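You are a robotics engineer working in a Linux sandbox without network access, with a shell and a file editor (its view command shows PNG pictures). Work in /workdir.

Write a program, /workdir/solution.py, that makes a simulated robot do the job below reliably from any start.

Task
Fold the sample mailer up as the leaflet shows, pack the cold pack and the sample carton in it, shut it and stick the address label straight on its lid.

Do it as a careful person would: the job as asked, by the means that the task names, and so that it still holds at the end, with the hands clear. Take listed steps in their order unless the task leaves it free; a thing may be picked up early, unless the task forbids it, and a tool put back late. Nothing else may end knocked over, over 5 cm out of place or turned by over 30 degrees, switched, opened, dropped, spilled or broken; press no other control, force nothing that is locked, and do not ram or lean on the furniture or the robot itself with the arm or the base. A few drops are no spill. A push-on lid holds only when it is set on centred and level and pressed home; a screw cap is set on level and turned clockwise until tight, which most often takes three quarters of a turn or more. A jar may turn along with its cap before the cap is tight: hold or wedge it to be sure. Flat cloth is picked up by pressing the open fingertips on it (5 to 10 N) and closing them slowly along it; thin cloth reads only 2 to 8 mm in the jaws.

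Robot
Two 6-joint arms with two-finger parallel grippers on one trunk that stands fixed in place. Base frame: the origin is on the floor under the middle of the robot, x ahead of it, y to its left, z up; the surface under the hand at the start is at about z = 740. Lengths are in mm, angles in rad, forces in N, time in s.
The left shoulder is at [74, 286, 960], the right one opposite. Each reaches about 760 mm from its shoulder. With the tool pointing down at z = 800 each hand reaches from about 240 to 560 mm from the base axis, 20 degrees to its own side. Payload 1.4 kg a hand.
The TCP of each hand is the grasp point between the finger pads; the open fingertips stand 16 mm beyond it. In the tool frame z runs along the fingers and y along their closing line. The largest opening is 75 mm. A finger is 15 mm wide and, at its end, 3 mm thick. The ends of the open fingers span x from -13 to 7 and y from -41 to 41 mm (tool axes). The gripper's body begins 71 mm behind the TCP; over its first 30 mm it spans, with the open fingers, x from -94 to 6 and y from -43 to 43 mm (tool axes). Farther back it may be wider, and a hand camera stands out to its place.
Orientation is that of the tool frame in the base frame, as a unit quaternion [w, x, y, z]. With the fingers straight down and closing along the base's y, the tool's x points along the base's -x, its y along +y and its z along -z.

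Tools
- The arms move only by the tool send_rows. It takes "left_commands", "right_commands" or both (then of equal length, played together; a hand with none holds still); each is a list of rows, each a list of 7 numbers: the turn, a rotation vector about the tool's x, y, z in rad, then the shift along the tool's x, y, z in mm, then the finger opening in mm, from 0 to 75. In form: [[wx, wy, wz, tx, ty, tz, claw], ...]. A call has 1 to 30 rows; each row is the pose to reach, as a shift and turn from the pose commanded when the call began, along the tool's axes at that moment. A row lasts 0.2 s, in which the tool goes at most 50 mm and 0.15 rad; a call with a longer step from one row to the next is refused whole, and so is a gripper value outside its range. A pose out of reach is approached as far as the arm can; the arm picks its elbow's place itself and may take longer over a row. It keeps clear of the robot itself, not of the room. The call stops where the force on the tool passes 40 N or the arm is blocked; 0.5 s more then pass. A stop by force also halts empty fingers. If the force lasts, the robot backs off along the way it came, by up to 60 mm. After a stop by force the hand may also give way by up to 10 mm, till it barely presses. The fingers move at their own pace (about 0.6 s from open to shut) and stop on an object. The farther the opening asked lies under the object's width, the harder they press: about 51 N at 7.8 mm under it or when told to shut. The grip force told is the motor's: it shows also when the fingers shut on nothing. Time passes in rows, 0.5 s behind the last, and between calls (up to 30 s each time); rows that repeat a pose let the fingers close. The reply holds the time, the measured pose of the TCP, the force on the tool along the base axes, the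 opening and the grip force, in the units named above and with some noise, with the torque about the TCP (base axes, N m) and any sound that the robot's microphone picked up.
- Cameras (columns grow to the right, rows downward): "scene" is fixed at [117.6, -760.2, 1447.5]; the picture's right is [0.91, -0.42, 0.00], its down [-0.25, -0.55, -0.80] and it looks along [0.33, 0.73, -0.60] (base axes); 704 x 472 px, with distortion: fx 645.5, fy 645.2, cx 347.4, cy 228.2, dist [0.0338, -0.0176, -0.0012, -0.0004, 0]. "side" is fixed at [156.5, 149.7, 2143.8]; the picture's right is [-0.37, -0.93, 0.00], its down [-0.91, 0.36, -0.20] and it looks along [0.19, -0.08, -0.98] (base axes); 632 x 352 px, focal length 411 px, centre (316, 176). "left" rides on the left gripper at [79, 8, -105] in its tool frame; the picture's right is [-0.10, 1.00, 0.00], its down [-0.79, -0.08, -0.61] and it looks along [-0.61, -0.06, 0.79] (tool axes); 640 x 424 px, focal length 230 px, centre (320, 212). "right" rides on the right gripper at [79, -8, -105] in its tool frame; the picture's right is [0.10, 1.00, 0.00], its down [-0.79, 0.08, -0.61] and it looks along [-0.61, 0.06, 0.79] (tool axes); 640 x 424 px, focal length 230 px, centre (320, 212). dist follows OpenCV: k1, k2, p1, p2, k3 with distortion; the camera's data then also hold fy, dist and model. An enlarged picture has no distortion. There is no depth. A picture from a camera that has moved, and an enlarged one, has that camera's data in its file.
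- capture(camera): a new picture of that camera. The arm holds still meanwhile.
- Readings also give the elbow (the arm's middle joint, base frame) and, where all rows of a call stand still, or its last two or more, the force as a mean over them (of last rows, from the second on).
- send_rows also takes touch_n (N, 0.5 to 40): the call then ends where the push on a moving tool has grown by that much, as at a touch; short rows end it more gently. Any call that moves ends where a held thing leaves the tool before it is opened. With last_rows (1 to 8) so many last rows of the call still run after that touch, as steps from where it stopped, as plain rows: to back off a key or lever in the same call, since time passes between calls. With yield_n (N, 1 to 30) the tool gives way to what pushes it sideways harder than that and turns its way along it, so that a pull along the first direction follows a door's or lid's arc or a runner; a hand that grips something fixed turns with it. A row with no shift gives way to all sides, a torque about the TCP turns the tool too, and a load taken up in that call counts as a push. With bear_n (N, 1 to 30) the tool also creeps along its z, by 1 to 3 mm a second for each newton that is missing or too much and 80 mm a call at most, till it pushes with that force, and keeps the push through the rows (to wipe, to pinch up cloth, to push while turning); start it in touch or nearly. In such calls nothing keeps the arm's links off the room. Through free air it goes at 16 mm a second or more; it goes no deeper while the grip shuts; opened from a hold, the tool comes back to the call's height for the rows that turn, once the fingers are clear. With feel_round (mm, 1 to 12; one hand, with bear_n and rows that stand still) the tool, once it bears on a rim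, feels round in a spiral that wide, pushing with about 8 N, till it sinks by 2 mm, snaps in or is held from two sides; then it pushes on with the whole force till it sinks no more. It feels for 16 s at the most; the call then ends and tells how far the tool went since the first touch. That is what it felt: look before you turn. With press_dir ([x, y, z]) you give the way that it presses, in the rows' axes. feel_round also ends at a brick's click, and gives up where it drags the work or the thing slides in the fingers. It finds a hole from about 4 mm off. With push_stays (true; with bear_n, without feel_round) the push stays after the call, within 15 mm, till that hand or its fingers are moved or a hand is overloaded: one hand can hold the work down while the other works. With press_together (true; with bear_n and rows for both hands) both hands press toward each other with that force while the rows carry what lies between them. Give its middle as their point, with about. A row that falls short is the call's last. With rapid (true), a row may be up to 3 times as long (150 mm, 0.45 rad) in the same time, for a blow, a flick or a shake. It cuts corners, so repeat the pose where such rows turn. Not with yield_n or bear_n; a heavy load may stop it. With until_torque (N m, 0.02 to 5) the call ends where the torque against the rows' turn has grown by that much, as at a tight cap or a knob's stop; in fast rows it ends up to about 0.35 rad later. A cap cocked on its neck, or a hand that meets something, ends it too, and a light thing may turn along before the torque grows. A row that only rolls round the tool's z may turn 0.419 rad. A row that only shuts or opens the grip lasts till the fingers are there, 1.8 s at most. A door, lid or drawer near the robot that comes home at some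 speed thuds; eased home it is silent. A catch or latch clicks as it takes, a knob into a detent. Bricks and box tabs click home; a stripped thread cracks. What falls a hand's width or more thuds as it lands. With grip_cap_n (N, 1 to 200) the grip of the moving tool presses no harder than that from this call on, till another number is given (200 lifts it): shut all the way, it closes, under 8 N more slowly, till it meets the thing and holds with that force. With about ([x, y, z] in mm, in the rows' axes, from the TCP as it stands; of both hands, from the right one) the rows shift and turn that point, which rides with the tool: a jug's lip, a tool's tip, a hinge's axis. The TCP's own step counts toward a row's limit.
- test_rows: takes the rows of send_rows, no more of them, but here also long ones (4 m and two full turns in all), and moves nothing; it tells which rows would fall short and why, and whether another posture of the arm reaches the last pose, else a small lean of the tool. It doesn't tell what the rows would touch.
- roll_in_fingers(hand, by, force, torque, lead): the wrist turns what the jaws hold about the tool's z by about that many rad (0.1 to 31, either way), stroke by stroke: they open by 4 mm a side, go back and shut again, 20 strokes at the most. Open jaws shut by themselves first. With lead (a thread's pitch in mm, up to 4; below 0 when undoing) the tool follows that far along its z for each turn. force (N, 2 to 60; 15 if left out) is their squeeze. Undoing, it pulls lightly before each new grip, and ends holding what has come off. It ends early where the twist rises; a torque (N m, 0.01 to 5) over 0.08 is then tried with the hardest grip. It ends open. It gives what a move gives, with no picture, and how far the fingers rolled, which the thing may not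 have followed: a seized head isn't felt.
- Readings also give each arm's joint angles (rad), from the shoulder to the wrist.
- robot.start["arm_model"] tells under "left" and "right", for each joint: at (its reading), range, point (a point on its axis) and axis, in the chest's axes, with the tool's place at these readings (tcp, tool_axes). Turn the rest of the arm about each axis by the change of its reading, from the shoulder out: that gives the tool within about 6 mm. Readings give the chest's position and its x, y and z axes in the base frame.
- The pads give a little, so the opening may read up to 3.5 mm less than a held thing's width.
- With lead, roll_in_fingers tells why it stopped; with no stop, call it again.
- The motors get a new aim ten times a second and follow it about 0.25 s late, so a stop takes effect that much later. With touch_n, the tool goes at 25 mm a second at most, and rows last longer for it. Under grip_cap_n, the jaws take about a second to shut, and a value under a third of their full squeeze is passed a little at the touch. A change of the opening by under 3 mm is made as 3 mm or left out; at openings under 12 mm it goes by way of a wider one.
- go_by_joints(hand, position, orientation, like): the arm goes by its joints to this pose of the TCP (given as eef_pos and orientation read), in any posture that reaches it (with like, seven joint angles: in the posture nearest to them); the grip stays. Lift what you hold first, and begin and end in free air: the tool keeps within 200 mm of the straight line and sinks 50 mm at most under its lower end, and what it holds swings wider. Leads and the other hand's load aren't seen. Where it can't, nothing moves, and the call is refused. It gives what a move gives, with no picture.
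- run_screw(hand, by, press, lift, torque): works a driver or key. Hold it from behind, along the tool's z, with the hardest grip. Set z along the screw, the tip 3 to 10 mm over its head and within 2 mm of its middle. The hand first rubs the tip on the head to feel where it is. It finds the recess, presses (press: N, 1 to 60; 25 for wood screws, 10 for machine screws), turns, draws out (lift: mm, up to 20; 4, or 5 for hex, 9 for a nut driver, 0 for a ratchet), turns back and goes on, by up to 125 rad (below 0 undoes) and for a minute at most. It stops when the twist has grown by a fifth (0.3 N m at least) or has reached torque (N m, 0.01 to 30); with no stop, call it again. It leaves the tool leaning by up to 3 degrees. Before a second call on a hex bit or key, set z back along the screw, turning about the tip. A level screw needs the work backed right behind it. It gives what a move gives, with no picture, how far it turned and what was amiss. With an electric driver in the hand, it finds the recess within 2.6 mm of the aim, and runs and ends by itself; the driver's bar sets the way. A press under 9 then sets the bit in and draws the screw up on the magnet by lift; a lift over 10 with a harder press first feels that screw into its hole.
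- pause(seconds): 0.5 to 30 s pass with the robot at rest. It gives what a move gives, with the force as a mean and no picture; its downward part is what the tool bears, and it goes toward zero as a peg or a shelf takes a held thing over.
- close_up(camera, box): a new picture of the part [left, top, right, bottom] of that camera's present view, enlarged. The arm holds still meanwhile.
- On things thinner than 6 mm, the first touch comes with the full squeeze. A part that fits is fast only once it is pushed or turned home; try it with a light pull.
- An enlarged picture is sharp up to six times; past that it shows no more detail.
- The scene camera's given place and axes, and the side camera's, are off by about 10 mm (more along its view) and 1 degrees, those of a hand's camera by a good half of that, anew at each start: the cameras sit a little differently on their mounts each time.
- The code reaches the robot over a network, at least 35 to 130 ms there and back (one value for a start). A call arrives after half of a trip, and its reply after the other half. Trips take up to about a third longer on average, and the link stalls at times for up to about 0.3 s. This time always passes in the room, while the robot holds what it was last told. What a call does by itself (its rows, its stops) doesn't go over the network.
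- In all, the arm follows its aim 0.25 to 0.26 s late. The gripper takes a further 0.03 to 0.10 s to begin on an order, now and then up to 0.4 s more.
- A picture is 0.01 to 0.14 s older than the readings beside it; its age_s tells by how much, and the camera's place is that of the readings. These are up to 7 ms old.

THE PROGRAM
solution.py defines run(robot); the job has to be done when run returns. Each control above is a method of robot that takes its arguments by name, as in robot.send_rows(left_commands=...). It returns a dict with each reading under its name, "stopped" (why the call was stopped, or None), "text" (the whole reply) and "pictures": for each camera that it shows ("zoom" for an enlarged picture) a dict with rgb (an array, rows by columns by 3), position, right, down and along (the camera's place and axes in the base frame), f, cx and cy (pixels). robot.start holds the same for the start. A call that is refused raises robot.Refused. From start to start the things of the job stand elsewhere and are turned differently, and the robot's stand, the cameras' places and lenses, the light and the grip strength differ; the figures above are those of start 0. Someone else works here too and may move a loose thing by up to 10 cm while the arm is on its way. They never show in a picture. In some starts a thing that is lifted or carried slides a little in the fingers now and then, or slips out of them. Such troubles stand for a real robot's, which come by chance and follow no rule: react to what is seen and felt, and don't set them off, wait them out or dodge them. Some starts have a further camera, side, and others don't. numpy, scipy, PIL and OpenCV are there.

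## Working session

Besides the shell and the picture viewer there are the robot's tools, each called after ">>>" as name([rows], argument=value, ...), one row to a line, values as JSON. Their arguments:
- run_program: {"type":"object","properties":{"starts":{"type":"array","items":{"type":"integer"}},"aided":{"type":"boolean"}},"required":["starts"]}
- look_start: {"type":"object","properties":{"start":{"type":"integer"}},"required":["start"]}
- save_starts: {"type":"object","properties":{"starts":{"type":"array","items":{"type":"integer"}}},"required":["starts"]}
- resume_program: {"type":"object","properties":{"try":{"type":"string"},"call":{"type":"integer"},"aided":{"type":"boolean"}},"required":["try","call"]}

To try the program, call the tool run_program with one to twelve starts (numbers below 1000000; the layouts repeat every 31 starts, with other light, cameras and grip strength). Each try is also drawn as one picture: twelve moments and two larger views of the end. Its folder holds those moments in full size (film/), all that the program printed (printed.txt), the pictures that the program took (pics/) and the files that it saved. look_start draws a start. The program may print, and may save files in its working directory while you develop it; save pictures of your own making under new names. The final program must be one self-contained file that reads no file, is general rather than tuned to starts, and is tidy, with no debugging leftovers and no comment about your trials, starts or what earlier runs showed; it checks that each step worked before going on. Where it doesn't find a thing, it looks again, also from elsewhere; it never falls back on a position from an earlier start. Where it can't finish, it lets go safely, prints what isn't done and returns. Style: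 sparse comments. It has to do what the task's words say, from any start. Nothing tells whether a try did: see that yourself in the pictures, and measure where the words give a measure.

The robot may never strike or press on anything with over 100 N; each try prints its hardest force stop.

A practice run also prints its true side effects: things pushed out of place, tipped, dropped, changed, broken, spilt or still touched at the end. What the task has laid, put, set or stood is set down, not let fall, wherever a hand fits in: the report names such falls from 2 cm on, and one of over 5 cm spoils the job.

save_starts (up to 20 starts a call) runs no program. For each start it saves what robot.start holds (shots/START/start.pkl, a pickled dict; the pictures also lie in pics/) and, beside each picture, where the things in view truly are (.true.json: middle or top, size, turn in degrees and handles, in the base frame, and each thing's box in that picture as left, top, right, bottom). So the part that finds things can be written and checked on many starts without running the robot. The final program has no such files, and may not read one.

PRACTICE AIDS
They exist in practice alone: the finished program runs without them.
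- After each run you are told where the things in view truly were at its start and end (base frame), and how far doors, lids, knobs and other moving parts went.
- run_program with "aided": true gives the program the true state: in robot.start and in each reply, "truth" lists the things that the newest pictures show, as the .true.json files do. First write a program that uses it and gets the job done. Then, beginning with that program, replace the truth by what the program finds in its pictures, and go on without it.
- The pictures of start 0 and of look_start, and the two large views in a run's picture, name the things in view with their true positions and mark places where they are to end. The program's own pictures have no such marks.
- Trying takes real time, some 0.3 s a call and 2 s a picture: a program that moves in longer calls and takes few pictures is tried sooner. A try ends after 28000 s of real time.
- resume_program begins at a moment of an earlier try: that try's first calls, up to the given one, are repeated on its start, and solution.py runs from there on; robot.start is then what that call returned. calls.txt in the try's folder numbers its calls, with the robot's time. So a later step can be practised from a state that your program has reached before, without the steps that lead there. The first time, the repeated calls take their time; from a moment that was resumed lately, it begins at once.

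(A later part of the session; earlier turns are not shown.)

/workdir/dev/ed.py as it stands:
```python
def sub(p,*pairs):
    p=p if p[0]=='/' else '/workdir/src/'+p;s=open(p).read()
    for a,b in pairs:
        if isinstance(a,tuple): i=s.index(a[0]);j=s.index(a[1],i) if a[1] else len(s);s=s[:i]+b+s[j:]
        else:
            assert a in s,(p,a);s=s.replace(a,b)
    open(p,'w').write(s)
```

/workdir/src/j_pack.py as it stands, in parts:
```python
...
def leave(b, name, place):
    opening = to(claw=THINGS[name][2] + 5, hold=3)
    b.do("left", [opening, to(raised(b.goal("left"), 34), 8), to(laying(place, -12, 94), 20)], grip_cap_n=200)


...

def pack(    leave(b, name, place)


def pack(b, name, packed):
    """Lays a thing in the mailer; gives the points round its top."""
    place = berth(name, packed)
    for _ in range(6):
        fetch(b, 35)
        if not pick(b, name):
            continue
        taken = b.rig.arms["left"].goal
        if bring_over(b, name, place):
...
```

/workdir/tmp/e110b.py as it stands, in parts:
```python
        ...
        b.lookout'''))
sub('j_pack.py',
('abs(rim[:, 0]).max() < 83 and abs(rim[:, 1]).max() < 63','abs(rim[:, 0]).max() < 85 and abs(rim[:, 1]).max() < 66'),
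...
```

```bash
cd /workdir; python - <<'E'
import sys; sys.path.insert(0,'dev')
from ed import sub
sub('j_pack.py', ("def pack(    leave(b, name, place)\n\n\ndef pack(","def pack("))
E
sed -n 108,130p src/j_pack.py; python dev/build.py; dev/labl.sh 111_start144; dev/labl.sh 107_start48;  dev/labl.sh 110_start128; dev/labl.sh 107_start40
```

```text
def leave(b, name, place):
    opening = to(claw=THINGS[name][2] + 5, hold=3)
    b.do("left", [opening, to(raised(b.goal("left"), 34), 8), to(laying(place, -12, 94), 20)], grip_cap_n=200)


def set_back(b, name, lies, place):
    """Takes hold of a thing that lies too near the front wall, and lays it down again."""
    b.approach("left", THINGS[name][2] + 10, laying(lies, 0, 96 - lies[2, 3]), to(laying(lies, 0, 30), 8))
    b.rig.settle("left")
    b.do("left", [to(laying(lies, 0, -1), 4, hold=1)])
    b.do("left", [to(claw=0, hold=7)], grip_cap_n=8)
    if holds(b, name):
        lay_down(b, place, 2)
    leave(b, name, place)


def pack(b, name, packed):
    """Lays a thing in the mailer; gives the points round its top."""
    place = berth(name, packed)
    for _ in range(6):
        fetch(b, 35)
        if not pick(b, name):
 fit_held 733 (-2.0 0.6 2.9) true (1.1 1.7 5.5) tilt 24
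 m734 lay_label r [-54 -13 97] lag [ 1 0 -1] F [0 0 0] g0
 m735 settle 1 [-0.2 0.6 -1.4] [ 1.1 -0.2 0.7]
 m736 lay_label r [-54 -13 80] lag [-1 1 -1] F [0 0 0] g0
 label 737 [17.4 0.8 75. ] -1.7 tilt 24
 m738 press_label l [ 21 11 107] lag [0 1 1] F [0 0 0] g0
 m739 press_label l [21 11 81] lag [-1 0 -1] F [0 0 0] g0
 m739 settle 0 [-0.1 0.6 -1.4] [-0.1 0.6 -1.4]
 m740 press_label l [21 11 72] lag [0 0 1] F [ 0 0 -9] g0
 label 741 [16.1 0.2 74. ] -1.7 tilt 22
 m742 lay_label r [-54 -14 76] lag [-1 1 -1] F [0 0 0] g12
 label 743 [15.1 -5.8 73. ] 6.3 tilt 2
 m744 lay_label l [21 11 68] lag [2 4 3] F [ 0 0 -9] g0
 label 745 [15.1 -5.8 73. ] 6.3 tilt 2
 m746 lay_label r [-84 -33 91] lag [-3 0 -4] F [0 0 0] g12
 label 747 [18.6 -4.9 65. ] 6.3 tilt 2
 m748 lay_label l [21 11 98] lag [0 2 1] F [0 0 0] g0
 label 749 [18.6 -4.9 65. ] 6.3 tilt 2
 m750 lay_label l [-390 -61 200] lag [-1 1 0] F [0 0 0] g0
 m751 lay_label r [-498 -368 200] lag [-2 0 1] F [0 0 0] g12
 m752 lookout l [-101 -7 215] lag [ 0 -2 -1] F [0 0 0] g60
 look 755 label_on_lid le sc si share 0.84 moved (0.1 -0.0 0.0) err (-0.3 -0.1 -0.3) | FW90 BW91 LID92 TK88 LFE90 LBE90 LO90 LT89 LI90 LW103 RT89 | of
 sight 756 label_on_lid address label (415 104 -64.6) true (417 102 -64.7) z805 tilt 2
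 m757 press_label l [ 16 -5 101] lag [ 1 -1 1] F [0 0 0] g0
 m758 press_label l [16 -5 75] lag [-1 -2 -1] F [0 0 0] g0
 m758 settle 0 [-1.7 0.2 -0.6] [-1.7 0.2 -0.6]
 m759 press_label l [16 -5 66] lag [1 0 3] F [ 0 0 -9] g0
 m760 rub_label l [16 -5 96] lag [-2 -1 2] F [0 0 0] g0
 m761 press_label l [ 16 -5 101] lag [1 0 2] F [0 0 0] g36
 m762 press_label l [16 -5 75] lag [1 0 0] F [0 0 0] g36
 m762 settle 0 [-0.2 -0.9 -0.3] [-0.2 -0.9 -0.3]
 m763 press_label l [16 -5 66] lag [ 1 -2 3] F [ 0 0 -9] g36
 m764 rub_label l [16 -5 96] lag [-1 -3 -1] F [0 0 0] g36
 m765 press_label l [ 17 -17 101] lag [-1 1 1] F [0 0 0] g68
 m766 press_label l [ 17 -17 75] lag [-1 -1 -2] F [0 0 0] g68
 m766 settle 0 [-1.1 0.4 -1.6] [-1.1 0.4 -1.6]
 m767 press_label l [ 17 -17 66] lag [ 2 -2 3] F [ 0 0 -9] g68
 m768 rub_label l [ 17 -17 96] lag [ 1 -2 0] F [0 0 0] g68
 m769 press_label l [ 15 6 101] lag [ 3 -2 -1] F [0 0 0] g68
 m770 press_label l [15 6 75] lag [0 1 1] F [0 0 0] g68
 m770 settle 0 [0.4 0.5 0.7] [0.4 0.5 0.7]
 m771 press_label l [15 6 66] lag [0 0 3] F [ 0 0 -9] g68
 m772 rub_label l [15 6 96] lag [-3 -3 -1] F [0 0 0] g68
 m773 lookout l [-101 -7 215] lag [ 0 -1 0] F [0 0 0] g60
 m774 lookout r [-121 -50 200] lag [-3 -1 -3] F [0 0 0] g60
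 look 778 label_on_lid le ri sc si share 0.86 moved (0.1 -0.0 -0.1) err (-0.3 0.2 -0.2) | LID91 LFE90 LO90 LT89 LI90 LW103 RFE90 RO90 RT89 RI91 RW89 |
 sight 779 label_on_lid address label (415 105 -64.7) true (417 102 -64.7) z804 tilt 2
Traceback (most recent call last):
 File "solution.py", line 2969, in run
 print('=====',k,name);step(b)
 ~~~~^^^
 File "solution.py", line 1303, in repeated
 if logged(step, args):
 ~~~~~~^^^^^^^^^^^^
 File "solution.py", line 2913, in logged
 try: ok=step(*args)
 ~~~~^^^^^^^
 File "solution.py", line 2797, in stick_label
 raise Trouble("the label does not lie straight on the lid")
<run_path>.Trouble: the label does not lie straight on the lid

 snap end 780 (0.3 -0.2 0.2) LID91 LFE90 LO90 LT89 LI90 LW103 RFE90 RO90 RT89 RI91 RW89
 m781 withdraw l [-391 -62 200] lag [-1 3 0] F [0 0 0] g60
 m782 withdraw r [-498 -367 200] lag [-1 0 1] F [0 0 0] g75
 m783 withdraw l [-391 -62 200] lag [ 2 -1 -1] F [0 0 0] g75
ENDED in 9 sticking the label on: Trouble('the label does not lie straight on the lid')
 fit_held 718 (2.9 1.7 0.2) true (7.4 1.4 -0.7) tilt 24
 m719 lay_label r [-12 -9 96] lag [ 1 -2 -2] F [0 0 0] g0
 m720 settle 1 [-2. 0.7 -1.8] [-0.2 -0.7 0.1]
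 m721 lay_label r [-12 -9 79] lag [-1 0 0] F [0 0 0] g0
 label 722 [18.2 1.5 75. ] -0.6 tilt 24
 m723 press_label l [-10 16 106] lag [ 2 -3 1] F [0 0 0] g0
 m724 press_label l [-10 16 80] lag [ 1 -3 0] F [0 0 0] g0
 m727 settle 3 [-2.5 -1.1 -0.4] [ 0.8 -0.8 0.5]
 m728 press_label l [-10 16 71] lag [ 1 -1 3] F [ 0 0 -9] g0
 label 729 [17. 0.7 74. ] 0.4 tilt 23
 m730 lay_label r [-12 -9 76] lag [0 1 2] F [0 0 0] g12
 label 731 [15.8 0. 76. ] 5.4 tilt 28
 m732 lay_label l [-10 16 67] lag [2 1 3] F [ 0 0 -9] g0
 label 733 [15.8 0. 76. ] 5.4 tilt 28
 m734 lay_label r [-37 -35 91] lag [ 0 0 -4] F [0 0 0] g12
 label 735 [16.5 -1.2 76. ] 2.4 tilt 23
 m736 lay_label l [-10 16 97] lag [-1 0 2] F [0 0 0] g0
 label 737 [18.4 -1.7 64. ] 2.4 tilt 2
 m738 lay_label l [-427 -57 200] lag [0 0 2] F [0 0 0] g0
 m739 lay_label r [-486 -279 200] lag [0 0 0] F [0 0 0] g12
 m740 lookout l [-101 -7 215] lag [ 0 -2 -4] F [0 0 0] g60
 look 743 label_on_lid le sc si share 0.87 moved (-0.0 -0.0 0.1) err (-0.6 0.1 -0.2) | FW89 BW91 LID91 TK88 LFE90 LBE90 LO90 LT89 LI90 LW103 RT90 | of
 sight 744 label_on_lid address label (388 54 -74.2) true (389 50 -73.9) z804 tilt 2
 m745 press_label l [ 14 -2 101] lag [1 1 0] F [0 0 0] g0
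 m746 press_label l [14 -2 75] lag [-1 -2 -1] F [0 0 0] g0
 m749 settle 3 [-1.9 1.1 -0.7] [ 2. -1.3 0.6]
 m750 press_label l [14 -2 66] lag [1 0 4] F [ 0 0 -9] g0
 m751 rub_label l [14 -2 96] lag [-2 -2 -3] F [0 0 0] g0
 m752 press_label l [ 14 -2 101] lag [0 1 1] F [0 0 0] g36
 m753 press_label l [14 -2 75] lag [-1 -1 0] F [0 0 0] g36
 m753 settle 0 [-1.5 0.3 -0.4] [-1.5 0.3 -0.4]
 m754 press_label l [14 -2 66] lag [2 0 4] F [ 0 0 -9] g36
 m755 rub_label l [14 -2 96] lag [ 0 -2 1] F [0 0 0] g36
 m756 press_label l [ 15 -14 101] lag [-2 -2 0] F [0 0 0] g68
 m757 press_label l [ 15 -14 75] lag [-2 -2 -1] F [0 0 0] g68
 m760 settle 3 [-2.5 1.2 -1.2] [0. 0.4 0.9]
 m761 press_label l [ 15 -14 66] lag [3 2 4] F [ 0 0 -9] g68
 m762 rub_label l [ 15 -14 96] lag [-3 -2 0] F [0 0 0] g68
 m763 press_label l [ 14 10 101] lag [2 0 0] F [0 0 0] g68
 m764 press_label l [14 10 75] lag [ 1 -1 0] F [0 0 0] g68
 m764 settle 0 [-0.4 -1. -0.3] [-0.4 -1. -0.3]
 m765 press_label l [14 10 66] lag [ 2 -1 3] F [ 0 0 -9] g68
 m766 rub_label l [14 10 96] lag [ 0 -1 1] F [0 0 0] g68
 m767 lookout l [-101 -7 215] lag [-1 1 -1] F [0 0 0] g60
 m768 lookout r [-101 -7 215] lag [-3 0 1] F [0 0 0] g60
 look 772 label_on_lid le ri sc si share 0.85 moved (-0.2 -0.1 -0.1) err (-0.9 0.1 -0.3) | LID91 LFE90 LO90 LT89 LI90 LW103 RFE90 RO90 RT90 RI90 RW89 
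 sight 773 label_on_lid address label (388 54 -74.5) true (389 50 -73.9) z804 tilt 2
CK 10 call 773 pics 237 1981s
 m774 withdraw l [-427 -57 200] lag [-2 0 -2] F [0 0 0] g60
 m775 withdraw r [-487 -279 200] lag [ 0 1 -1] F [0 0 0] g74
 m776 withdraw l [-427 -57 200] lag [0 0 0] F [0 0 0] g75
done
 fit_held 765 (-5.2 -8.5 0.4) true (-0.3 -6.0 0.1) tilt 24
 m766 lay_label r [-20 0 92] lag [-2 -1 -2] F [0 0 0] g0
 m768 settle 2 [ 0.2 -2.2 -2.1] [ 0.1 -0.9 -0. ]
 m769 lay_label r [-20 0 75] lag [-1 -1 -2] F [0 0 0] g0
 label 770 [20.9 5.9 74. ] -1.5 tilt 24
 m771 press_label l [-10 16 106] lag [ 2 -1 0] F [0 0 0] g0
 m772 press_label l [-10 16 80] lag [ 0 -1 -1] F [0 0 0] g0
 m772 settle 0 [-0.4 -0.5 -1.2] [-0.4 -0.5 -1.2]
 m773 press_label l [-10 16 71] lag [ 0 -1 0] F [ 0 0 -9] g0
 label 774 [20.9 5.9 74. ] -0.5 tilt 23
 m775 lay_label r [-20 1 75] lag [0 1 3] F [0 0 0] g12
 label 776 [17.9 3.8 78. ] 4.5 tilt 24
 m777 lay_label l [-10 16 67] lag [1 1 2] F [ 0 0 -9] g0
 label 778 [17.9 3.8 78. ] 4.5 tilt 24
 m779 lay_label r [-53 -14 90] lag [-1 -2 -2] F [0 0 0] g12
 label 780 [17. -1.2 81. ] -1.5 tilt 31
 m781 lay_label l [-10 16 97] lag [-4 2 -1] F [0 0 0] g0
 label 782 [17. -1.2 80. ] -1.5 tilt 27
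 m783 lay_label l [-421 -31 200] lag [0 1 0] F [0 0 0] g0
 m784 lay_label r [-456 -369 200] lag [ 1 -2 0] F [0 0 0] g12
 m785 lookout l [-101 -7 215] lag [ 0 -1 0] F [0 0 0] g60
 look 788 label_on_lid le sc si share 0.89 moved (0.2 -0.2 0.1) err (-0.8 0.0 0.2) | FW90 BW91 LID91 TK88 LFE90 LBE90 LO90 LT89 LI90 LW103 RT89 | off 
 sight 789 label_on_lid address label (414 72 -68.8) true (417 68 -68.4) z804 tilt 2
 m790 press_label l [ 17 -2 101] lag [ 0 -2 3] F [0 0 0] g0
 m791 press_label l [18 -2 75] lag [-1 -2 0] F [0 0 0] g0
 m794 settle 3 [-2.4 0.7 -0.4] [-1.4 0.2 -0.7]
 m795 press_label l [18 -2 66] lag [2 0 2] F [ 0 0 -9] g0
 m796 rub_label l [18 -2 96] lag [-2 -2 -1] F [0 0 0] g0
 m797 press_label l [ 17 -2 101] lag [0 1 1] F [0 0 0] g36
 m798 press_label l [18 -2 75] lag [-2 1 0] F [0 0 0] g36
 m799 settle 1 [ 0.1 2.1 -0.2] [0. 1. 0.6]
 m800 press_label l [18 -2 66] lag [2 1 2] F [ 0 0 -9] g36
 m801 rub_label l [18 -2 96] lag [-2 -1 1] F [0 0 0] g36
 m802 press_label l [ 18 -14 101] lag [1 0 2] F [0 0 0] g68
 m803 press_label l [ 18 -14 75] lag [1 0 1] F [0 0 0] g68
 m803 settle 0 [ 0.1 -0.7 0.5] [ 0.1 -0.7 0.5]
 m804 press_label l [ 18 -14 66] lag [ 0 -1 3] F [ 0 0 -9] g68
 m805 rub_label l [ 18 -14 96] lag [-1 -2 0] F [0 0 0] g68
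 m806 press_label l [ 18 10 101] lag [ 1 0 -1] F [0 0 0] g68
 m807 press_label l [18 10 75] lag [ 1 -1 -1] F [0 0 0] g68
 m807 settle 0 [-0.6 -0.9 -0.5] [-0.6 -0.9 -0.5]
 m808 press_label l [18 10 66] lag [ 1 -1 2] F [ 0 0 -9] g68
 m809 rub_label l [18 10 96] lag [-2 -2 0] F [0 0 0] g68
 m810 lookout l [-101 -7 215] lag [-2 1 -1] F [0 0 0] g60
 m811 lookout r [-91 -33 215] lag [-2 -1 -3] F [0 0 0] g60
 look 815 label_on_lid le ri sc si share 0.90 moved (0.2 -0.1 -0.1) err (-0.7 -0.0 0.1) | LID91 LFE90 LO90 LT89 LI90 LW103 RFE90 RO90 RT89 RI91 RW89 |
 sight 816 label_on_lid address label (414 71 -69.0) true (417 68 -68.4) z804 tilt 2
CK 10 call 816 pics 280 2108s
 m817 withdraw l [-421 -31 200] lag [-1 0 -1] F [0 0 0] g60
 m818 withdraw r [-456 -369 200] lag [-1 1 -1] F [0 0 0] g75
 m819 withdraw l [-421 -31 200] lag [0 0 0] F [0 0 0] g75
done
 fit_held 715 (-3.4 1.4 0.6) true (-1.9 -1.0 2.9) tilt 26
 m716 lay_label l [ 56 -11 97] lag [2 0 2] F [0 0 0] g0
 m719 settle 3 [-0.1 -1.6 2.3] [ 0.4 -0.6 1.6]
 m720 lay_label l [ 56 -11 80] lag [-4 -2 -1] F [0 0 0] g0
 label 721 [20.8 3.2 77. ] 0.1 tilt 24
 m722 press_label r [ 10 16 106] lag [-1 -1 -4] F [0 0 0] g0
 m723 press_label r [10 16 80] lag [ 0 -1 0] F [0 0 0] g0
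 m723 settle 0 [-1.3 -0.2 -0.5] [-1.3 -0.2 -0.5]
 m724 press_label r [10 16 71] lag [1 2 5] F [ 0 0 -9] g0
 label 725 [22. 2.4 76. ] 4.1 tilt 25
 m726 lay_label l [ 56 -12 77] lag [1 1 1] F [0 0 0] g12
 label 727 [25.1 1.9 74. ] 3.1 tilt 22
 m728 lay_label r [10 16 67] lag [5 2 7] F [ 0 0 -9] g0
 label 729 [25.1 1.9 74. ] 3.1 tilt 22
 m730 lay_label l [ 90 -25 92] lag [ 1 -1 2] F [0 0 0] g12
 label 731 [24.1 1.7 76. ] 3.1 tilt 24
 m732 lay_label r [10 16 97] lag [ 0 -2 0] F [0 0 0] g0
 label 733 [27.1 2.2 64. ] 4.1 tilt 2
 m734 lay_label r [-554 -90 200] lag [ 0 2 -2] F [0 0 0] g0
 m735 lay_label l [-372 -251 200] lag [ 0 1 -2] F [0 0 0] g12
 m736 lookout r [-101 -7 215] lag [-1 5 0] F [0 0 0] g60
 look 740 label_on_lid le ri sc si share 0.84 moved (-0.3 -0.1 -0.1) err (0.1 -0.5 -0.0) | FW90 BW91 LID91 TK88 LT89 RFE90 RBE90 RO90 RT88 RI91 RW89 |
 sight 741 label_on_lid address label (410 31 -96.5) true (411 33 -95.8) z804 tilt 2
 m742 press_label r [-30 6 103] lag [2 1 1] F [0 0 0] g0
 m743 press_label r [-30 6 77] lag [ 0 -1 -1] F [0 0 0] g0
 m743 settle 0 [-0.7 -0.1 -1.1] [-0.7 -0.1 -1.1]
 m744 press_label r [-30 6 68] lag [3 2 5] F [ 0 0 -9] g0
 m745 rub_label r [-30 6 98] lag [-1 -3 -1] F [0 0 0] g0
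 m746 press_label r [-30 6 103] lag [1 0 1] F [0 0 0] g36
 m747 press_label r [-30 6 77] lag [ 0 1 -1] F [0 0 0] g36
 m747 settle 0 [ 0.8 -0.6 -1.2] [ 0.8 -0.6 -1.2]
 m748 press_label r [-30 6 68] lag [0 3 4] F [ 0 0 -9] g36
 m749 rub_label r [-30 6 98] lag [-2 -1 1] F [0 0 0] g36
 m750 press_label r [-31 -8 101] lag [-2 -1 0] F [0 0 0] g68
 m751 press_label r [-31 -8 75] lag [-2 1 -1] F [0 0 0] g68
 m754 settle 3 [ 0.7 -1.8 -1. ] [-0.9 -0. -2.2]
 m755 press_label r [-31 -8 66] lag [1 2 5] F [ 0 0 -9] g68
 m756 rub_label r [-31 -8 96] lag [-2 -1 -1] F [0 0 0] g68
 m757 press_label r [-29 18 103] lag [1 1 1] F [0 0 0] g68
 m758 press_label r [-29 18 77] lag [-1 0 -2] F [0 0 0] g68
 m759 settle 1 [-0.4 -0.7 -1.8] [-0.5 -0.8 0.7]
 m760 press_label r [-29 18 68] lag [1 2 5] F [ 0 0 -9] g68
 m761 rub_label r [-29 18 98] lag [-1 0 0] F [0 0 0] g68
 m762 lookout l [-135 -16 200] lag [0 0 2] F [0 0 0] g60
 m763 lookout r [-101 -7 215] lag [-1 0 0] F [0 0 0] g60
 look 767 label_on_lid le ri sc si share 0.84 moved (0.0 0.1 0.1) err (-0.1 -0.2 -0.1) | LID91 LFE90 LBE90 LO90 LT89 LI90 LW103 RO90 RT88 RI91 RW89 | 
 sight 768 label_on_lid address label (411 35 -96.4) true (411 33 -95.8) z804 tilt 2
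CK 10 call 768 pics 246 1952s
 m769 withdraw l [-372 -251 200] lag [-2 2 0] F [0 0 0] g60
 m770 withdraw r [-554 -90 200] lag [1 2 1] F [0 0 0] g75
 m771 withdraw l [-372 -251 200] lag [ 0 -1 0] F [0 0 0] g75
done
```

```bash
cd /workdir; cat dev/harness.py; cat src/b_arm.py
```

```text
# ---- development harness
from scipy.optimize import least_squares
import pickle,base64,zlib,time,sys,io,traceback
np.set_printoptions(precision=1,suppress=True,linewidth=200)
T0=time.time();_print=print;LOGF=open('log.txt','w');NOTES=[]
def print(*a): _print(*a,file=LOGF,flush=True)
def flag(*a): print('!!',*a);NOTES.append('[%d] '%ROBOT.n+' '.join(map(str,a)))
class Counted:
    def __init__(s,robot,n=0): s._r=robot;s.n=n;s.start=robot.start;s.Refused=robot.Refused;s.truth={};s.last={};s.pics=0
    def shot(s,tag):
        s.n+=1;r=s._r.capture(camera='scene');cv2.imwrite(f'{tag}{s.n:03d}.jpg',r['pictures']['scene']['rgb'][:,:,::-1],[1,92])
    def __getattr__(s,k):
        def f(**a):
            s.n+=1;r=getattr(s._r,k)(**a)
            if k in('capture','close_up'):
                s.pics+=1;s.last={t['name'].replace('sample mailer ',''):t for t in r.get('truth') or []};s.truth.update(s.last);RECENT.update(s.last)
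            elif k!='pause': RECENT.clear()
            if r.get('stopped'):
                flag('stop in',stack(),str(r['stopped'])[:110]);s.shot('stop')
            x=[l for l in r['text'].split('\n') if not l.startswith(('left_','right_','chest','t:','left joints','right joints','stopped','stops so far','heard: nothing')) and 'f, cx and cy' not in l and l]
            if x and k in('send_rows','pause','go_by_joints'):
                print('  [%d]'%s.n,stack(1),str(x)[:260],r.get('heard',''))
                if 'reach' in str(x) or 'leant' in str(x): NOTES.append('[%d] %s %s'%(s.n,stack(1),str(x).replace('out of reach, approached as far as the arm can','')[:130]))
            return r
        return f
RECENT={}
def stack(n=2):
    f=sys._getframe();L=[]
    while f:
        if f.f_code.co_name not in('stack','f','follow','do','hold','approach','let_go','carry','travel','lift_off','sweep','repeated','<genexpr>','send','logged','look','fit_mailer','g','sighting','sight_near'): L.append(f.f_code.co_name)
        f=f.f_back
    return '<'.join(L[:n])
class Pk(pickle.Pickler):
    def persistent_id(s,o):
        if isinstance(o,Counted): return 'robot'
        if isinstance(o,type) and o.__name__ in globals() and globals()[o.__name__] is o: return 'cls:'+o.__name__
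def checkpoint(name,b):
    with open(f'ck_{name}.pkl','wb') as f: Pk(f).dump((ROBOT.n,name,b))
    print('CK',name,'call',ROBOT.n,'pics',ROBOT.pics,'%.0fs'%(time.time()-T0))
LONG={'front wall':'front','back wall':'back','lid':'lid','tuck flap':'tuck'}
for _h in HANDS: LONG.update({_h+' front ear':_h+' front ear',_h+' back ear':_h+' back ear',_h+' outer wall':_h+' outer',_h+' wall top':_h+' top',_h+' inner wall':_h+' inner',_h+' lid wing':_h+' wing'})
def short(c): return {'front':'FW','back':'BW','lid':'LID','tuck':'TK'}.get(c) or ''.join(w[0].upper() for w in c.split())
def true_state(t):
    A={LONG[k]:v['now'] for k,v in t.items() if k in LONG};m=t.get('sample mailer')
    if m is None: return None,A
    P=[vec(0,0,0)];Q=[vec(*m['centre'])]
    for k,v in t.items():
        p=LONG.get(k,'')
        if p.endswith('outer'): P.append(vec(PANELS[p][1][0],0,0));Q.append(v['pivot'])
        if p in('front','back'): P.append(vec(0,PANELS[p][1][1],0));Q.append(v['pivot'])
        if p.endswith('inner') and p.replace('inner','outer') in A and p.replace('inner','top') in A: P.append(spot(p,A,PANELS[p][1][0],0));Q.append(v['pivot'])
    P,Q=np.array(P,float),np.array(Q,float)
    x=least_squares(lambda x:np.r_[(tf(flat(*x),P)-Q)[:,:2].ravel(),wrap(x[2]-m['yaw'])],[*m['centre'][:2],m['yaw']]).x
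    return flat(*x),A
def fmt(T): return '(%.0f %.0f %.1f)'%(*T[:2,3],yaw_of(T))
def fmt1(T): return '(%.1f %.1f %.1f)'%(*T[:2,3],yaw_of(T))
def angs(A): return ' '.join(f'{short(c)}{A[c]:.0f}' for c in CREASES if c in A and abs(A[c])>1.5)
def wh(b,h,tag=''): print(' ',tag,h,'goal',b.goal(h)[:3,3],'is',b.tip(h)[:3,3],'F',b.axes(h).T@b.rig.reply[h+'_wrist_force'],'gap',b.rig.arms[h].gap)
def snap(b,tag='',cam='scene',room=60):
    v=b.rig.zoom(cam,np.vstack([mailer_points(b.M,b.angles)+d for d in room*np.vstack([np.eye(3),-np.eye(3)[:2]])]))
    if v: cv2.imwrite(f's{ROBOT.n:03d}_{tag}.jpg',v.rgb[:,:,::-1],[1,92])
    M,A=true_state(RECENT);print('  snap',tag,ROBOT.n,fmt1(inv(b.M)@b.off@M) if M is not None else '',angs(A))
def logged(step,args):
    b=args[0]
    if isinstance(b,Rehearsal): return step(*args)
    name=step.__name__+''.join('_'+a.split()[0] for a in args[1:] if isinstance(a,str))
    if 'hold' not in name: print('>',name,ROBOT.n)
    try: ok=step(*args)
    except Miss as e: flag('miss',name,e);raise
    if not ok: flag('failed',name,'gaps',b.gap('left'),b.gap('right'),angs(b.angles))
    return ok
_fit=fit_mailer
def fit_mailer(views,M0,A0,loose,far=False):
    t=time.time();M,A,share=_fit(views,M0,A0,loose,far);TM,TA=true_state(RECENT);b=BENCH
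    if TM is not None: TM=b.off@TM
    if 'keep' in FLAGS:
        V=[dict(v.__dict__,rgb=cv2.imencode('.png',v.rgb)[1]) for v in views];pickle.dump((V,M0,A0,loose,far,TM,TA,stack(),M,A,share),open(f'look{ROBOT.n:03d}.pkl','wb'))
    bad={c:A[c]-TA[c] for c in TA if abs(A[c]-TA[c])>(5 if c in loose or c in('front','back','lid') else 12)};D=inv(TM)@M if TM is not None else np.eye(4)
    print('  look',ROBOT.n,stack(1),''.join(v.name[:2]+' ' for v in views)+'share %.2f'%share,'moved',fmt1(inv(M0)@M),'err',fmt1(D) if TM is not None else '?','|',angs(TA or A),'| off',' '.join(f'{short(c)}{d:+.0f}' for c,d in bad.items()),'%.1fs'%(time.time()-t))
    if bad or np.linalg.norm(D[:2,3])>3.5 or abs(yaw_of(D))>2 or share<=.52:
        if 'quiet' not in FLAGS: flag('look',stack(1),'%.2f'%share,fmt1(D),' '.join(f'{short(c)}{d:+.0f}' for c,d in bad.items()))
    if 'truth' in FLAGS: return M if TM is None else TM,{**A0,**TA},1
    return M,A,share
_calibrate=calibrate
def calibrate(b,count):
    ok=_calibrate(b,count);M=true_state(RECENT)[0]
    if ok and M is not None: b.off=b.M@inv(M)
    print('calibrated',ok,fmt(b.M),'vs true',fmt1(inv(M)@b.M) if M is not None else '');return ok
_sighting=sighting
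def sighting(view,name,near=None):
    T=_sighting(view,name,near);t=ROBOT.last.get(name)
    if view.name in HANDS and stack(1)!='<listcomp>':
        o='  sight %d %s %s '%(ROBOT.n,stack(1),name)+(fmt(T) if T is not None else 'none')
        if t:
            X=BENCH.off@flat(*t['centre'][:2],t['yaw']);o+=' true %s z%.0f tilt %s'%(fmt(X),t['centre'][2],t.get('tilt'))
        print(o)
    return T
def traced(name,after=None):
    f=globals()[name]
    def g(b,*a):
        if isinstance(b,Rehearsal): return f(b,*a)
        print('>',name,ROBOT.n,*[x for x in a if isinstance(x,(str,int))]);r=f(b,*a)
        if after: print('  ',after(b,*a))
        return r
    globals()[name]=g
traced('push_blank',lambda b:'%s true %s'%(fmt(b.M),ROBOT.last.get('sample mailer',{}).get('centre')))
traced('slide',lambda b,n,m:'%s by %s now %s'%(n,m[:2,3],fmt(b.things[n])))
for _n in('fold_flap','release_flap','peel_label','turn_mailer','seat_tabs','put_down'): traced(_n,lambda b,*a:'gaps %s %s'%(b.gap('left'),b.gap('right')))
def run(robot):
    global ROBOT,BENCH
    ROBOT=Counted(robot);k0=0
    if STATE:
        class U(pickle.Unpickler):
            def persistent_load(s,p): return ROBOT if p=='robot' else globals()[p[4:]]
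        ROBOT.n,k0,b=U(io.BytesIO(zlib.decompress(base64.b64decode(STATE)))).load()
    else: b=Bench(ROBOT);b.off=np.eye(4)
    BENCH=b;end='done';b.__dict__.setdefault('fetching',False)
    if STATE and 'under' not in b.room.__dict__: note(b,LABEL,b.things[LABEL])
    for a in b.rig.arms.values(): a.__dict__.setdefault('trim',np.zeros(6))
    try:
        if 'experiment' in globals(): return experiment(b)
        for k,(name,step) in enumerate(STEPS):
            if k0<=k<int(FLAGS.get('stop',99)):
                print('=====',k,name);step(b)
                for v in b.rig.lenses.values(): v.rgb=None
                if k==0: print('leaflet',fmt(b.room.blocks['leaflet'].place@shift(-150,0,0)),'edge',fmt(b.room.edge))
                if k==1: print('sites',*map(fmt,b.sites))
                checkpoint(k+1,b)
        if 'stop' not in FLAGS: withdraw(b)
    except Exception as e:
        end='ENDED in %d %s: %r'%(k if 'k' in locals() else -1,name if 'k' in locals() else '',e);print(traceback.format_exc())
        if not isinstance(e,Trouble): end+=traceback.format_exc()[-500:]
        else:
            snap(b,'end')
            try: withdraw(b)
            except Exception as e2: end+=' withdraw: %r'%e2
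    finally:
        print(end);_print('\n'.join(NOTES[-12:]));_print(end,'calls',ROBOT.n,'pics',ROBOT.pics,'%.0fs'%(time.time()-T0))
_do=Bench.do
def do(b,hand,legs,*a,**k):
    r=_do(b,hand,legs,*a,**k)
    if not isinstance(b,Rehearsal) and any(x and x in FLAGS.get('trace','').split(',') for x in stack(3).split('<')):
        n=ROBOT.n;v=b.rig.zoom(FLAGS.get('cam','scene'),np.vstack([mailer_points(b.M,b.angles)+d for d in 20*np.vstack([np.eye(3),-np.eye(3)[:2]])]))
        if v: cv2.imwrite(f't{n:03d}.jpg',v.rgb[:,:,::-1],[1,92])
        M,A=true_state(RECENT);arm=b.rig.arms[hand]
        print('   %d %s'%(n,hand[0]),b.goal(hand)[:3,3].round().astype(int),'lag',(b.goal(hand)-b.tip(hand))[:3,3].round().astype(int),'F',b.axes(hand).T@arm.force,'g%.0f'%arm.gap,fmt(inv(b.M)@b.off@M) if M is not None else '',angs(A))
    return r
Bench.do=do
_follow=Rig.follow
def follow(rig,hand,legs,*a,**k):
    r=_follow(rig,hand,legs,*a,**k);b=BENCH;arm=rig.arms[hand]
    if b.M is not None:
        g=b.goal(hand);t=b.tip(hand);q=arm.command;m=np.minimum(q-LOW,HIGH-q)
        print('   m%d %s %s'%(ROBOT.n,stack(1),hand[0]),g[:3,3].round().astype(int),'lag',(g-t)[:3,3].round().astype(int),'F',(b.axes(hand).T@arm.force).round().astype(int),'g%.0f'%arm.gap,'dq',(1000*(q-arm.q)).round().astype(int),'J%d:%.2f'%(m.argmin()+1,m.min()) if m.min()<.1 else '')
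        if 'lab' in FLAGS and any(x in stack(4) for x in('lay_label','peel_label')) and ROBOT.n>0 and not k.get('free'):
            v=rig.zoom('scene',tf(b.M,[(-100,-80,60),(100,80,100),(100,-80,60),(-100,80,100)]));t=ROBOT.last.get(LABEL)
            if v: cv2.imwrite(f'l{ROBOT.n:03d}.jpg',v.rgb[:,:,::-1],[1,92])
            if t: X=inv(b.M)@b.off@flat(*t['centre'][:2],t['yaw'],t['centre'][2]);print('  label',ROBOT.n,X[:3,3],'%.1f'%yaw_of(X),'tilt',t.get('tilt'))
    return r
Rig.follow=follow
_settle=Rig.settle
def settle(rig,hand,*a):
    n=ROBOT.n;arm=rig.arms[hand];e=(arm.goal-arm.true())[:3,3];_settle(rig,hand,*a);print('   m%d settle %d'%(ROBOT.n,ROBOT.n-n),e,(arm.goal-arm.true())[:3,3])
Rig.settle=settle
traced('stand_back',lambda b,*a:angs(b.angles))
traced('right_again')
_fit_held=fit_held
def fit_held(view,tip,grip):
    r=_fit_held(view,tip,grip);t=ROBOT.last.get(LABEL);o=''
    if t: o='true '+fmt1(inv(tip@inv(grip))@BENCH.off@flat(*t['centre'][:2],t['yaw'],t['centre'][2]))+' tilt %s'%t.get('tilt')
    print('  fit_held',ROBOT.n,None if r is None else fmt1(grip@inv(r)),o);return r

# ---------------------------------------------------------------- motion

FLEX = np.radians([0, 0.05, 0.1, 0.38, 0.6, 0])
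LASH = np.radians([0.175, 0.11, 0.03, 0.095, 0.125, 0.12])


class Arm:
    """One arm: its calibration, and commands that lead the joints by their friction."""

    def __init__(self, hand):
        self.hand = hand
        self.offsets = np.zeros(6)
        self.base = np.eye(4)
        self.mount = camera_mount(hand)
        self.friction, self.trim = np.ones(6), np.zeros(6)
        self.bias = vec(0, -4, 2, 0, 0, 0) / 1000
        self.sense = np.zeros(6)
        self.claw, self.astray = 75.0, False
        self.q = self.aim = self.command = self.goal = None
        self.force = np.zeros(3)
        self.gap = 75.0

    def band(self, q):
        return self.friction * vec(7, 3 + 2.2 * abs(gravity(self.hand, q)[1]), 13, 15, 14.5, 15.5) / 1000 + self.trim

    def error(self, q, sense):
        return self.offsets + FLEX * gravity(self.hand, q) - LASH * sense

    def true(self, q=None):
        q = self.q if q is None else q
        return self.base @ forward(self.hand, q + self.error(q, self.sense))

    def solids(self, q=None, gap=None):
        """Boxes round the fingers, the gripper, its camera and the links."""
        q, half = self.q if q is None else q, (gap or self.gap) / 2
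        T, frames = self.true(q), [self.base @ F for F in links(self.hand, q + self.error(q, self.sense))[0]]
        fingers = [solid(T, (back, s * (half - 1), -far), (8, s * (half + thick), -near)) for s in (-1, 1)
                   for back, thick, near, far in ((-18, 8, -1, 18), (-40, 14, 18, 42), (-80, 22, 42, 87))]
        return fingers + [
            solid(T, (-94, -52, -125), (6, 52, -80)), solid(T, (-80, -36, -230), (-8, 36, -125)),
            solid(T, (6, -22, -138), (96, 22, -108)), solid(frames[3], (230, -38, 220), (325, 38, 360)),
            solid(frames[2], (-20, -38, 240), (290, 38, 360)), solid(frames[1], (-25, -45, -40), (65, 45, 290))]

    def solve(self, T):
        q = posture(self.hand, inv(self.base) @ T)
        return q - self.error(q, 0)

    def lead(self, T, force):
        """The joint command that brings the tip to T and makes it push with the force."""
        q = self.solve(T)
        step = q + LASH * self.sense - self.aim
        self.sense = np.where(step * self.sense < -0.0015, -self.sense, np.where(self.sense == 0, np.sign(step), self.sense))
        q = q + LASH * self.sense
        self.aim = np.where((q - self.aim) * self.sense > 0, q, self.aim)
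        self.goal, self.force = T, force
        push = jacobian(self.hand, q) @ force / STIFFNESS
        return np.clip(q + self.band(q) * self.sense + self.bias + push, LOW + 0.005, HIGH - 0.005)

    def learn(self, travel):
        """Refines the friction of the joints that have just run freely."""
        lag = self.command - self.q
        wrong = lag - self.band(self.q) * self.sense - self.bias
        ran = (travel * self.sense > 0.02) & (abs(wrong) < 0.02)
        self.friction += np.where(ran, 0.15 * wrong * self.sense * self.friction / self.band(self.q), 0)
        self.bias += np.where(ran, 0.15 * wrong, 0)


class Rig:
    """Both arms and the cameras."""

    def __init__(self, robot):
        self.robot = robot
        self.arms = {hand: Arm(hand) for hand in HANDS}
        self.mounts = {name: np.eye(4) for name in robot.start["pictures"] if name not in HANDS}
        self.gains = {name: grey_gains(picture["rgb"]) for name, picture in robot.start["pictures"].items()}
        self.heard = ""
        self.take(robot.start)
        for hand, arm in self.arms.items():
            arm.aim = arm.command = arm.q
            arm.goal = arm.true()
        self.lenses = {name: View(picture, name, self) for name, picture in robot.start["pictures"].items()}

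    def take(self, reply):
        self.reply = reply
        self.heard += "".join(row for row in reply["text"].splitlines() if row.startswith("heard"))
        for hand, arm in self.arms.items():
            arm.q = np.delete(reply[hand + "_joint angles"], 2)
            arm.gap = reply[hand + "_finger_gap"]

    def tip(self, hand):
        return self.arms[hand].true()

    def shortfall(self, hand):
        """The force that would still be needed to bring the tip to its goal."""
        arm = self.arms[hand]
        J = jacobian(hand, arm.q)
        give = 1000 * J.T @ (J / STIFFNESS[:, None])
        return np.linalg.solve(give + 1.5 * np.eye(3), (arm.goal - arm.true())[:3, 3])

    def jump(self, hand, T):
        """Goes by the joints; this also tells the commanded pose anew."""
        arm = self.arms[hand]
        q = arm.solve(T)
        tcp = forward(hand, q) @ inv(TIP)
        self.take(self.robot.go_by_joints(
            hand=hand, position=tcp[:3, 3].tolist(), like=np.insert(q, 2, 0).tolist(),
            orientation=np.roll(Rotation.from_matrix(tcp[:3, :3]).as_quat(), 1).tolist()))
        arm.command, arm.aim, arm.goal, arm.force = q, arm.q, T, np.zeros(3)
        arm.sense, arm.astray = np.sign(q - arm.q), False

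    def send(self, commands, **options):
        """Plays joint commands, each with an opening, as rows of both hands together."""
        count = max(len(c) for c in commands.values())
        last = {hand: (self.arms[hand].command, self.arms[hand].claw) for hand in commands}
        steps = []
        for i in range(count):
            now = {hand: c[min(i, len(c) - 1)] for hand, c in commands.items()}
            spans = [apart(forward(h, last[h][0]) @ inv(TIP), forward(h, now[h][0]) @ inv(TIP)) for h in now]
            n = int(max(max(d / 46, a / 0.138) for d, a in spans)) + 1
            for k in range(1, n + 1):
                steps.append({h: (last[h][0] + (now[h][0] - last[h][0]) * k / n, now[h][1]) for h in now})
            last = now
        for i in range(0, len(steps), 30):
            chunk, rows = steps[i:i + 30], {}
            for hand in commands:
                origin = TIP @ inv(forward(hand, self.arms[hand].command))
                moves = [(origin @ forward(hand, s[hand][0]) @ inv(TIP), s[hand][1]) for s in chunk]
                rows[hand + "_commands"] = [[*rotvec(D[:3, :3]).tolist(), *D[:3, 3].tolist(), float(c)] for D, c in moves]
            self.take(self.robot.send_rows(**rows, **options))
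            for hand in commands:
                self.arms[hand].command, self.arms[hand].claw = chunk[-1][hand]
            if self.reply["stopped"]:
                return self.recover(steps[i:])
            short = [self.arms[hand] for hand in commands if f"{hand} hand out of reach" in self.reply["text"]]
            for arm in short:
                arm.command = arm.q + arm.band(arm.q) * arm.sense + arm.bias
                arm.aim, arm.goal, arm.astray = arm.q, arm.true(), True
            if short:
                return False
        return True

    def recover(self, steps):
        """After a stop both arms are told where they are. The steps go on if only a thing has left the fingers."""
        slip = re.search(r"row (\d+).*left the tool", self.reply["stopped"])
        rest = steps[min(int(slip[1]), len(steps) - 1):] if slip else [{}]
        commands = {hand: [step.get(hand, (arm.command, arm.claw)) for step in rest] for hand, arm in self.arms.items()}
        for hand, arm in self.arms.items():
            arm.command, arm.astray = arm.q, True
            if not slip and hand in steps[0]:
                arm.aim, arm.goal = arm.q, arm.true()
        return bool(slip) and self.send(commands)

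    def follow(self, hand, legs, free=False, brace=None, **options):
        """Moves the hand through legs made by to(); the hand named as brace pushes back."""
        arm, rows, pushes = self.arms[hand], [], []
        arm.aim, claw = arm.q if free else arm.aim, arm.claw
        for T, step, force, opening, hold in legs:
            T = arm.goal if T is None else T
            claw, begin = claw if opening is None else opening, arm.force
            poses = line(arm.goal, T, step, min(0.11, 0.02 + 0.006 * step)) if step else swing(hand, arm.goal, T)
            poses = poses if len(poses) > 1 or np.linalg.norm(force - begin) < 4 else poses * 2
            for i, P in enumerate(poses):
                rows.append((arm.lead(P, begin + (force - begin) * (i + 1) / len(poses)), claw))
                pushes.append(arm.force)
            rows += rows[-1:] * hold
            pushes += pushes[-1:] * hold
        commands = {hand: rows}
        if brace:
            holder = self.arms[brace]
            commands[brace] = [(holder.lead(holder.goal, vec(*(-0.55 * push[:2]), holder.force[2])), holder.claw)
                               for push in pushes]
        done = self.send(commands, **options)
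        if done and free:
            arm.learn(rows[-1][0] - rows[max(0, len(rows) - 4)][0])
        return done

    def settle(self, hand, within=1.0):
        """Takes out what is left of the error in free air, with each joint's friction as it shows right here."""
        arm = self.arms[hand]
        for _ in range(3):
            if np.linalg.norm(arm.true()[:3, 3] - arm.goal[:3, 3]) < within:
                break
            band = arm.band(arm.q) - arm.trim
            arm.trim = np.clip((arm.command - arm.q - arm.bias) * arm.sense - band, -0.45 * band, 0.6 * band)
            arm.aim = arm.q
            self.send({hand: [(arm.lead(arm.goal, arm.force), arm.claw)] * 2})

    def wait(self, seconds):
        self.take(self.robot.pause(seconds=seconds))

    def look(self, camera):
        return View(self.robot.capture(camera=camera)["pictures"][camera], camera, self)

    def zoom(self, camera, points):
        """An enlarged picture that takes in the points, or None where the camera does not face them."""
        lens = self.lenses[camera]
        place = self.tip(camera) @ self.arms[camera].mount if camera in HANDS else self.mounts[camera] @ lens.told
        X = tf(inv(place), points)
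        uv, size = lens.pixels(X), vec(*lens.size)
        if np.mean((X[:, 2] > 20) & lens.inside(uv)) < 0.2:
            return None
        low, high = np.clip(uv.min(0), 0, size), np.clip(uv.max(0), 0, size)
        half = size * np.clip(((high - low) / size).max(), 0.2, 1) / 2
        middle = np.clip((low + high) / 2, half, size - half)
        box = np.r_[middle - half, middle + half].round().astype(int).tolist()
        return View(self.robot.close_up(camera=camera, box=box)["pictures"]["zoom"], camera, self)


def to(T=None, step=30, force=(0, 0, 0), claw=None, hold=0):
    """A leg of a path: its end, mm a row (0: by the joints), the push at its end, the opening, rows of rest."""
    return T, step, vec(*force), claw, hold
```

```bash
cd /workdir; cat dev/mont.py; ls runs/111_start144/l*.jpg runs/110_start128/l*.jpg runs/107_start48/l*.jpg; python dev/mont.py 2>&1 | head -3
```

```text
import sys,cv2,numpy as np
# mont.py out cols scale gamma files...
out,cols,sc,g=sys.argv[1],int(sys.argv[2]),float(sys.argv[3]),float(sys.argv[4])
ims=[]
for f in sys.argv[5:]:
    im=cv2.imread(f); im=(255*(im/255.)**g).astype(np.uint8)
    im=cv2.resize(im,None,fx=sc,fy=sc,interpolation=cv2.INTER_AREA if sc<1 else cv2.INTER_CUBIC)
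    cv2.putText(im,f.split('/')[-1][:-4],(4,14),0,0.5,(0,255,255),1);ims.append(im)
H=max(i.shape[0] for i in ims);W=max(i.shape[1] for i in ims)
rows=(len(ims)+cols-1)//cols
M=np.zeros((H*rows,W*cols,3),np.uint8)
for k,i in enumerate(ims): M[k//cols*H:k//cols*H+i.shape[0],k%cols*W:k%cols*W+i.shape[1]]=i
cv2.imwrite(out,M)
runs/107_start48/l710.jpg
runs/107_start48/l712.jpg
runs/107_start48/l722.jpg
runs/107_start48/l729.jpg
runs/107_start48/l731.jpg
runs/107_start48/l733.jpg
runs/107_start48/l735.jpg
runs/107_start48/l737.jpg
runs/110_start128/l756.jpg
runs/110_start128/l758.jpg
runs/110_start128/l770.jpg
runs/110_start128/l774.jpg
runs/110_start128/l776.jpg
runs/110_start128/l778.jpg
runs/110_start128/l780.jpg
runs/110_start128/l782.jpg
runs/111_start144/l724.jpg
runs/111_start144/l726.jpg
runs/111_start144/l737.jpg
runs/111_start144/l741.jpg
runs/111_start144/l743.jpg
runs/111_start144/l745.jpg
runs/111_start144/l747.jpg
runs/111_start144/l749.jpg
Traceback (most recent call last):
  File "/workdir/dev/mont.py", line 3, in <module>
    out,cols,sc,g=sys.argv[1],int(sys.argv[2]),float(sys.argv[3]),float(sys.argv[4])
```

```bash
cd /workdir; python dev/mont.py tmp/m1.png 3 0.8 1 runs/111_start144/l7{37,41,43,45,47,49}.jpg runs/110_start128/l7{70,74,76,78,80,82}.jpg
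```

```text
(no output)
```

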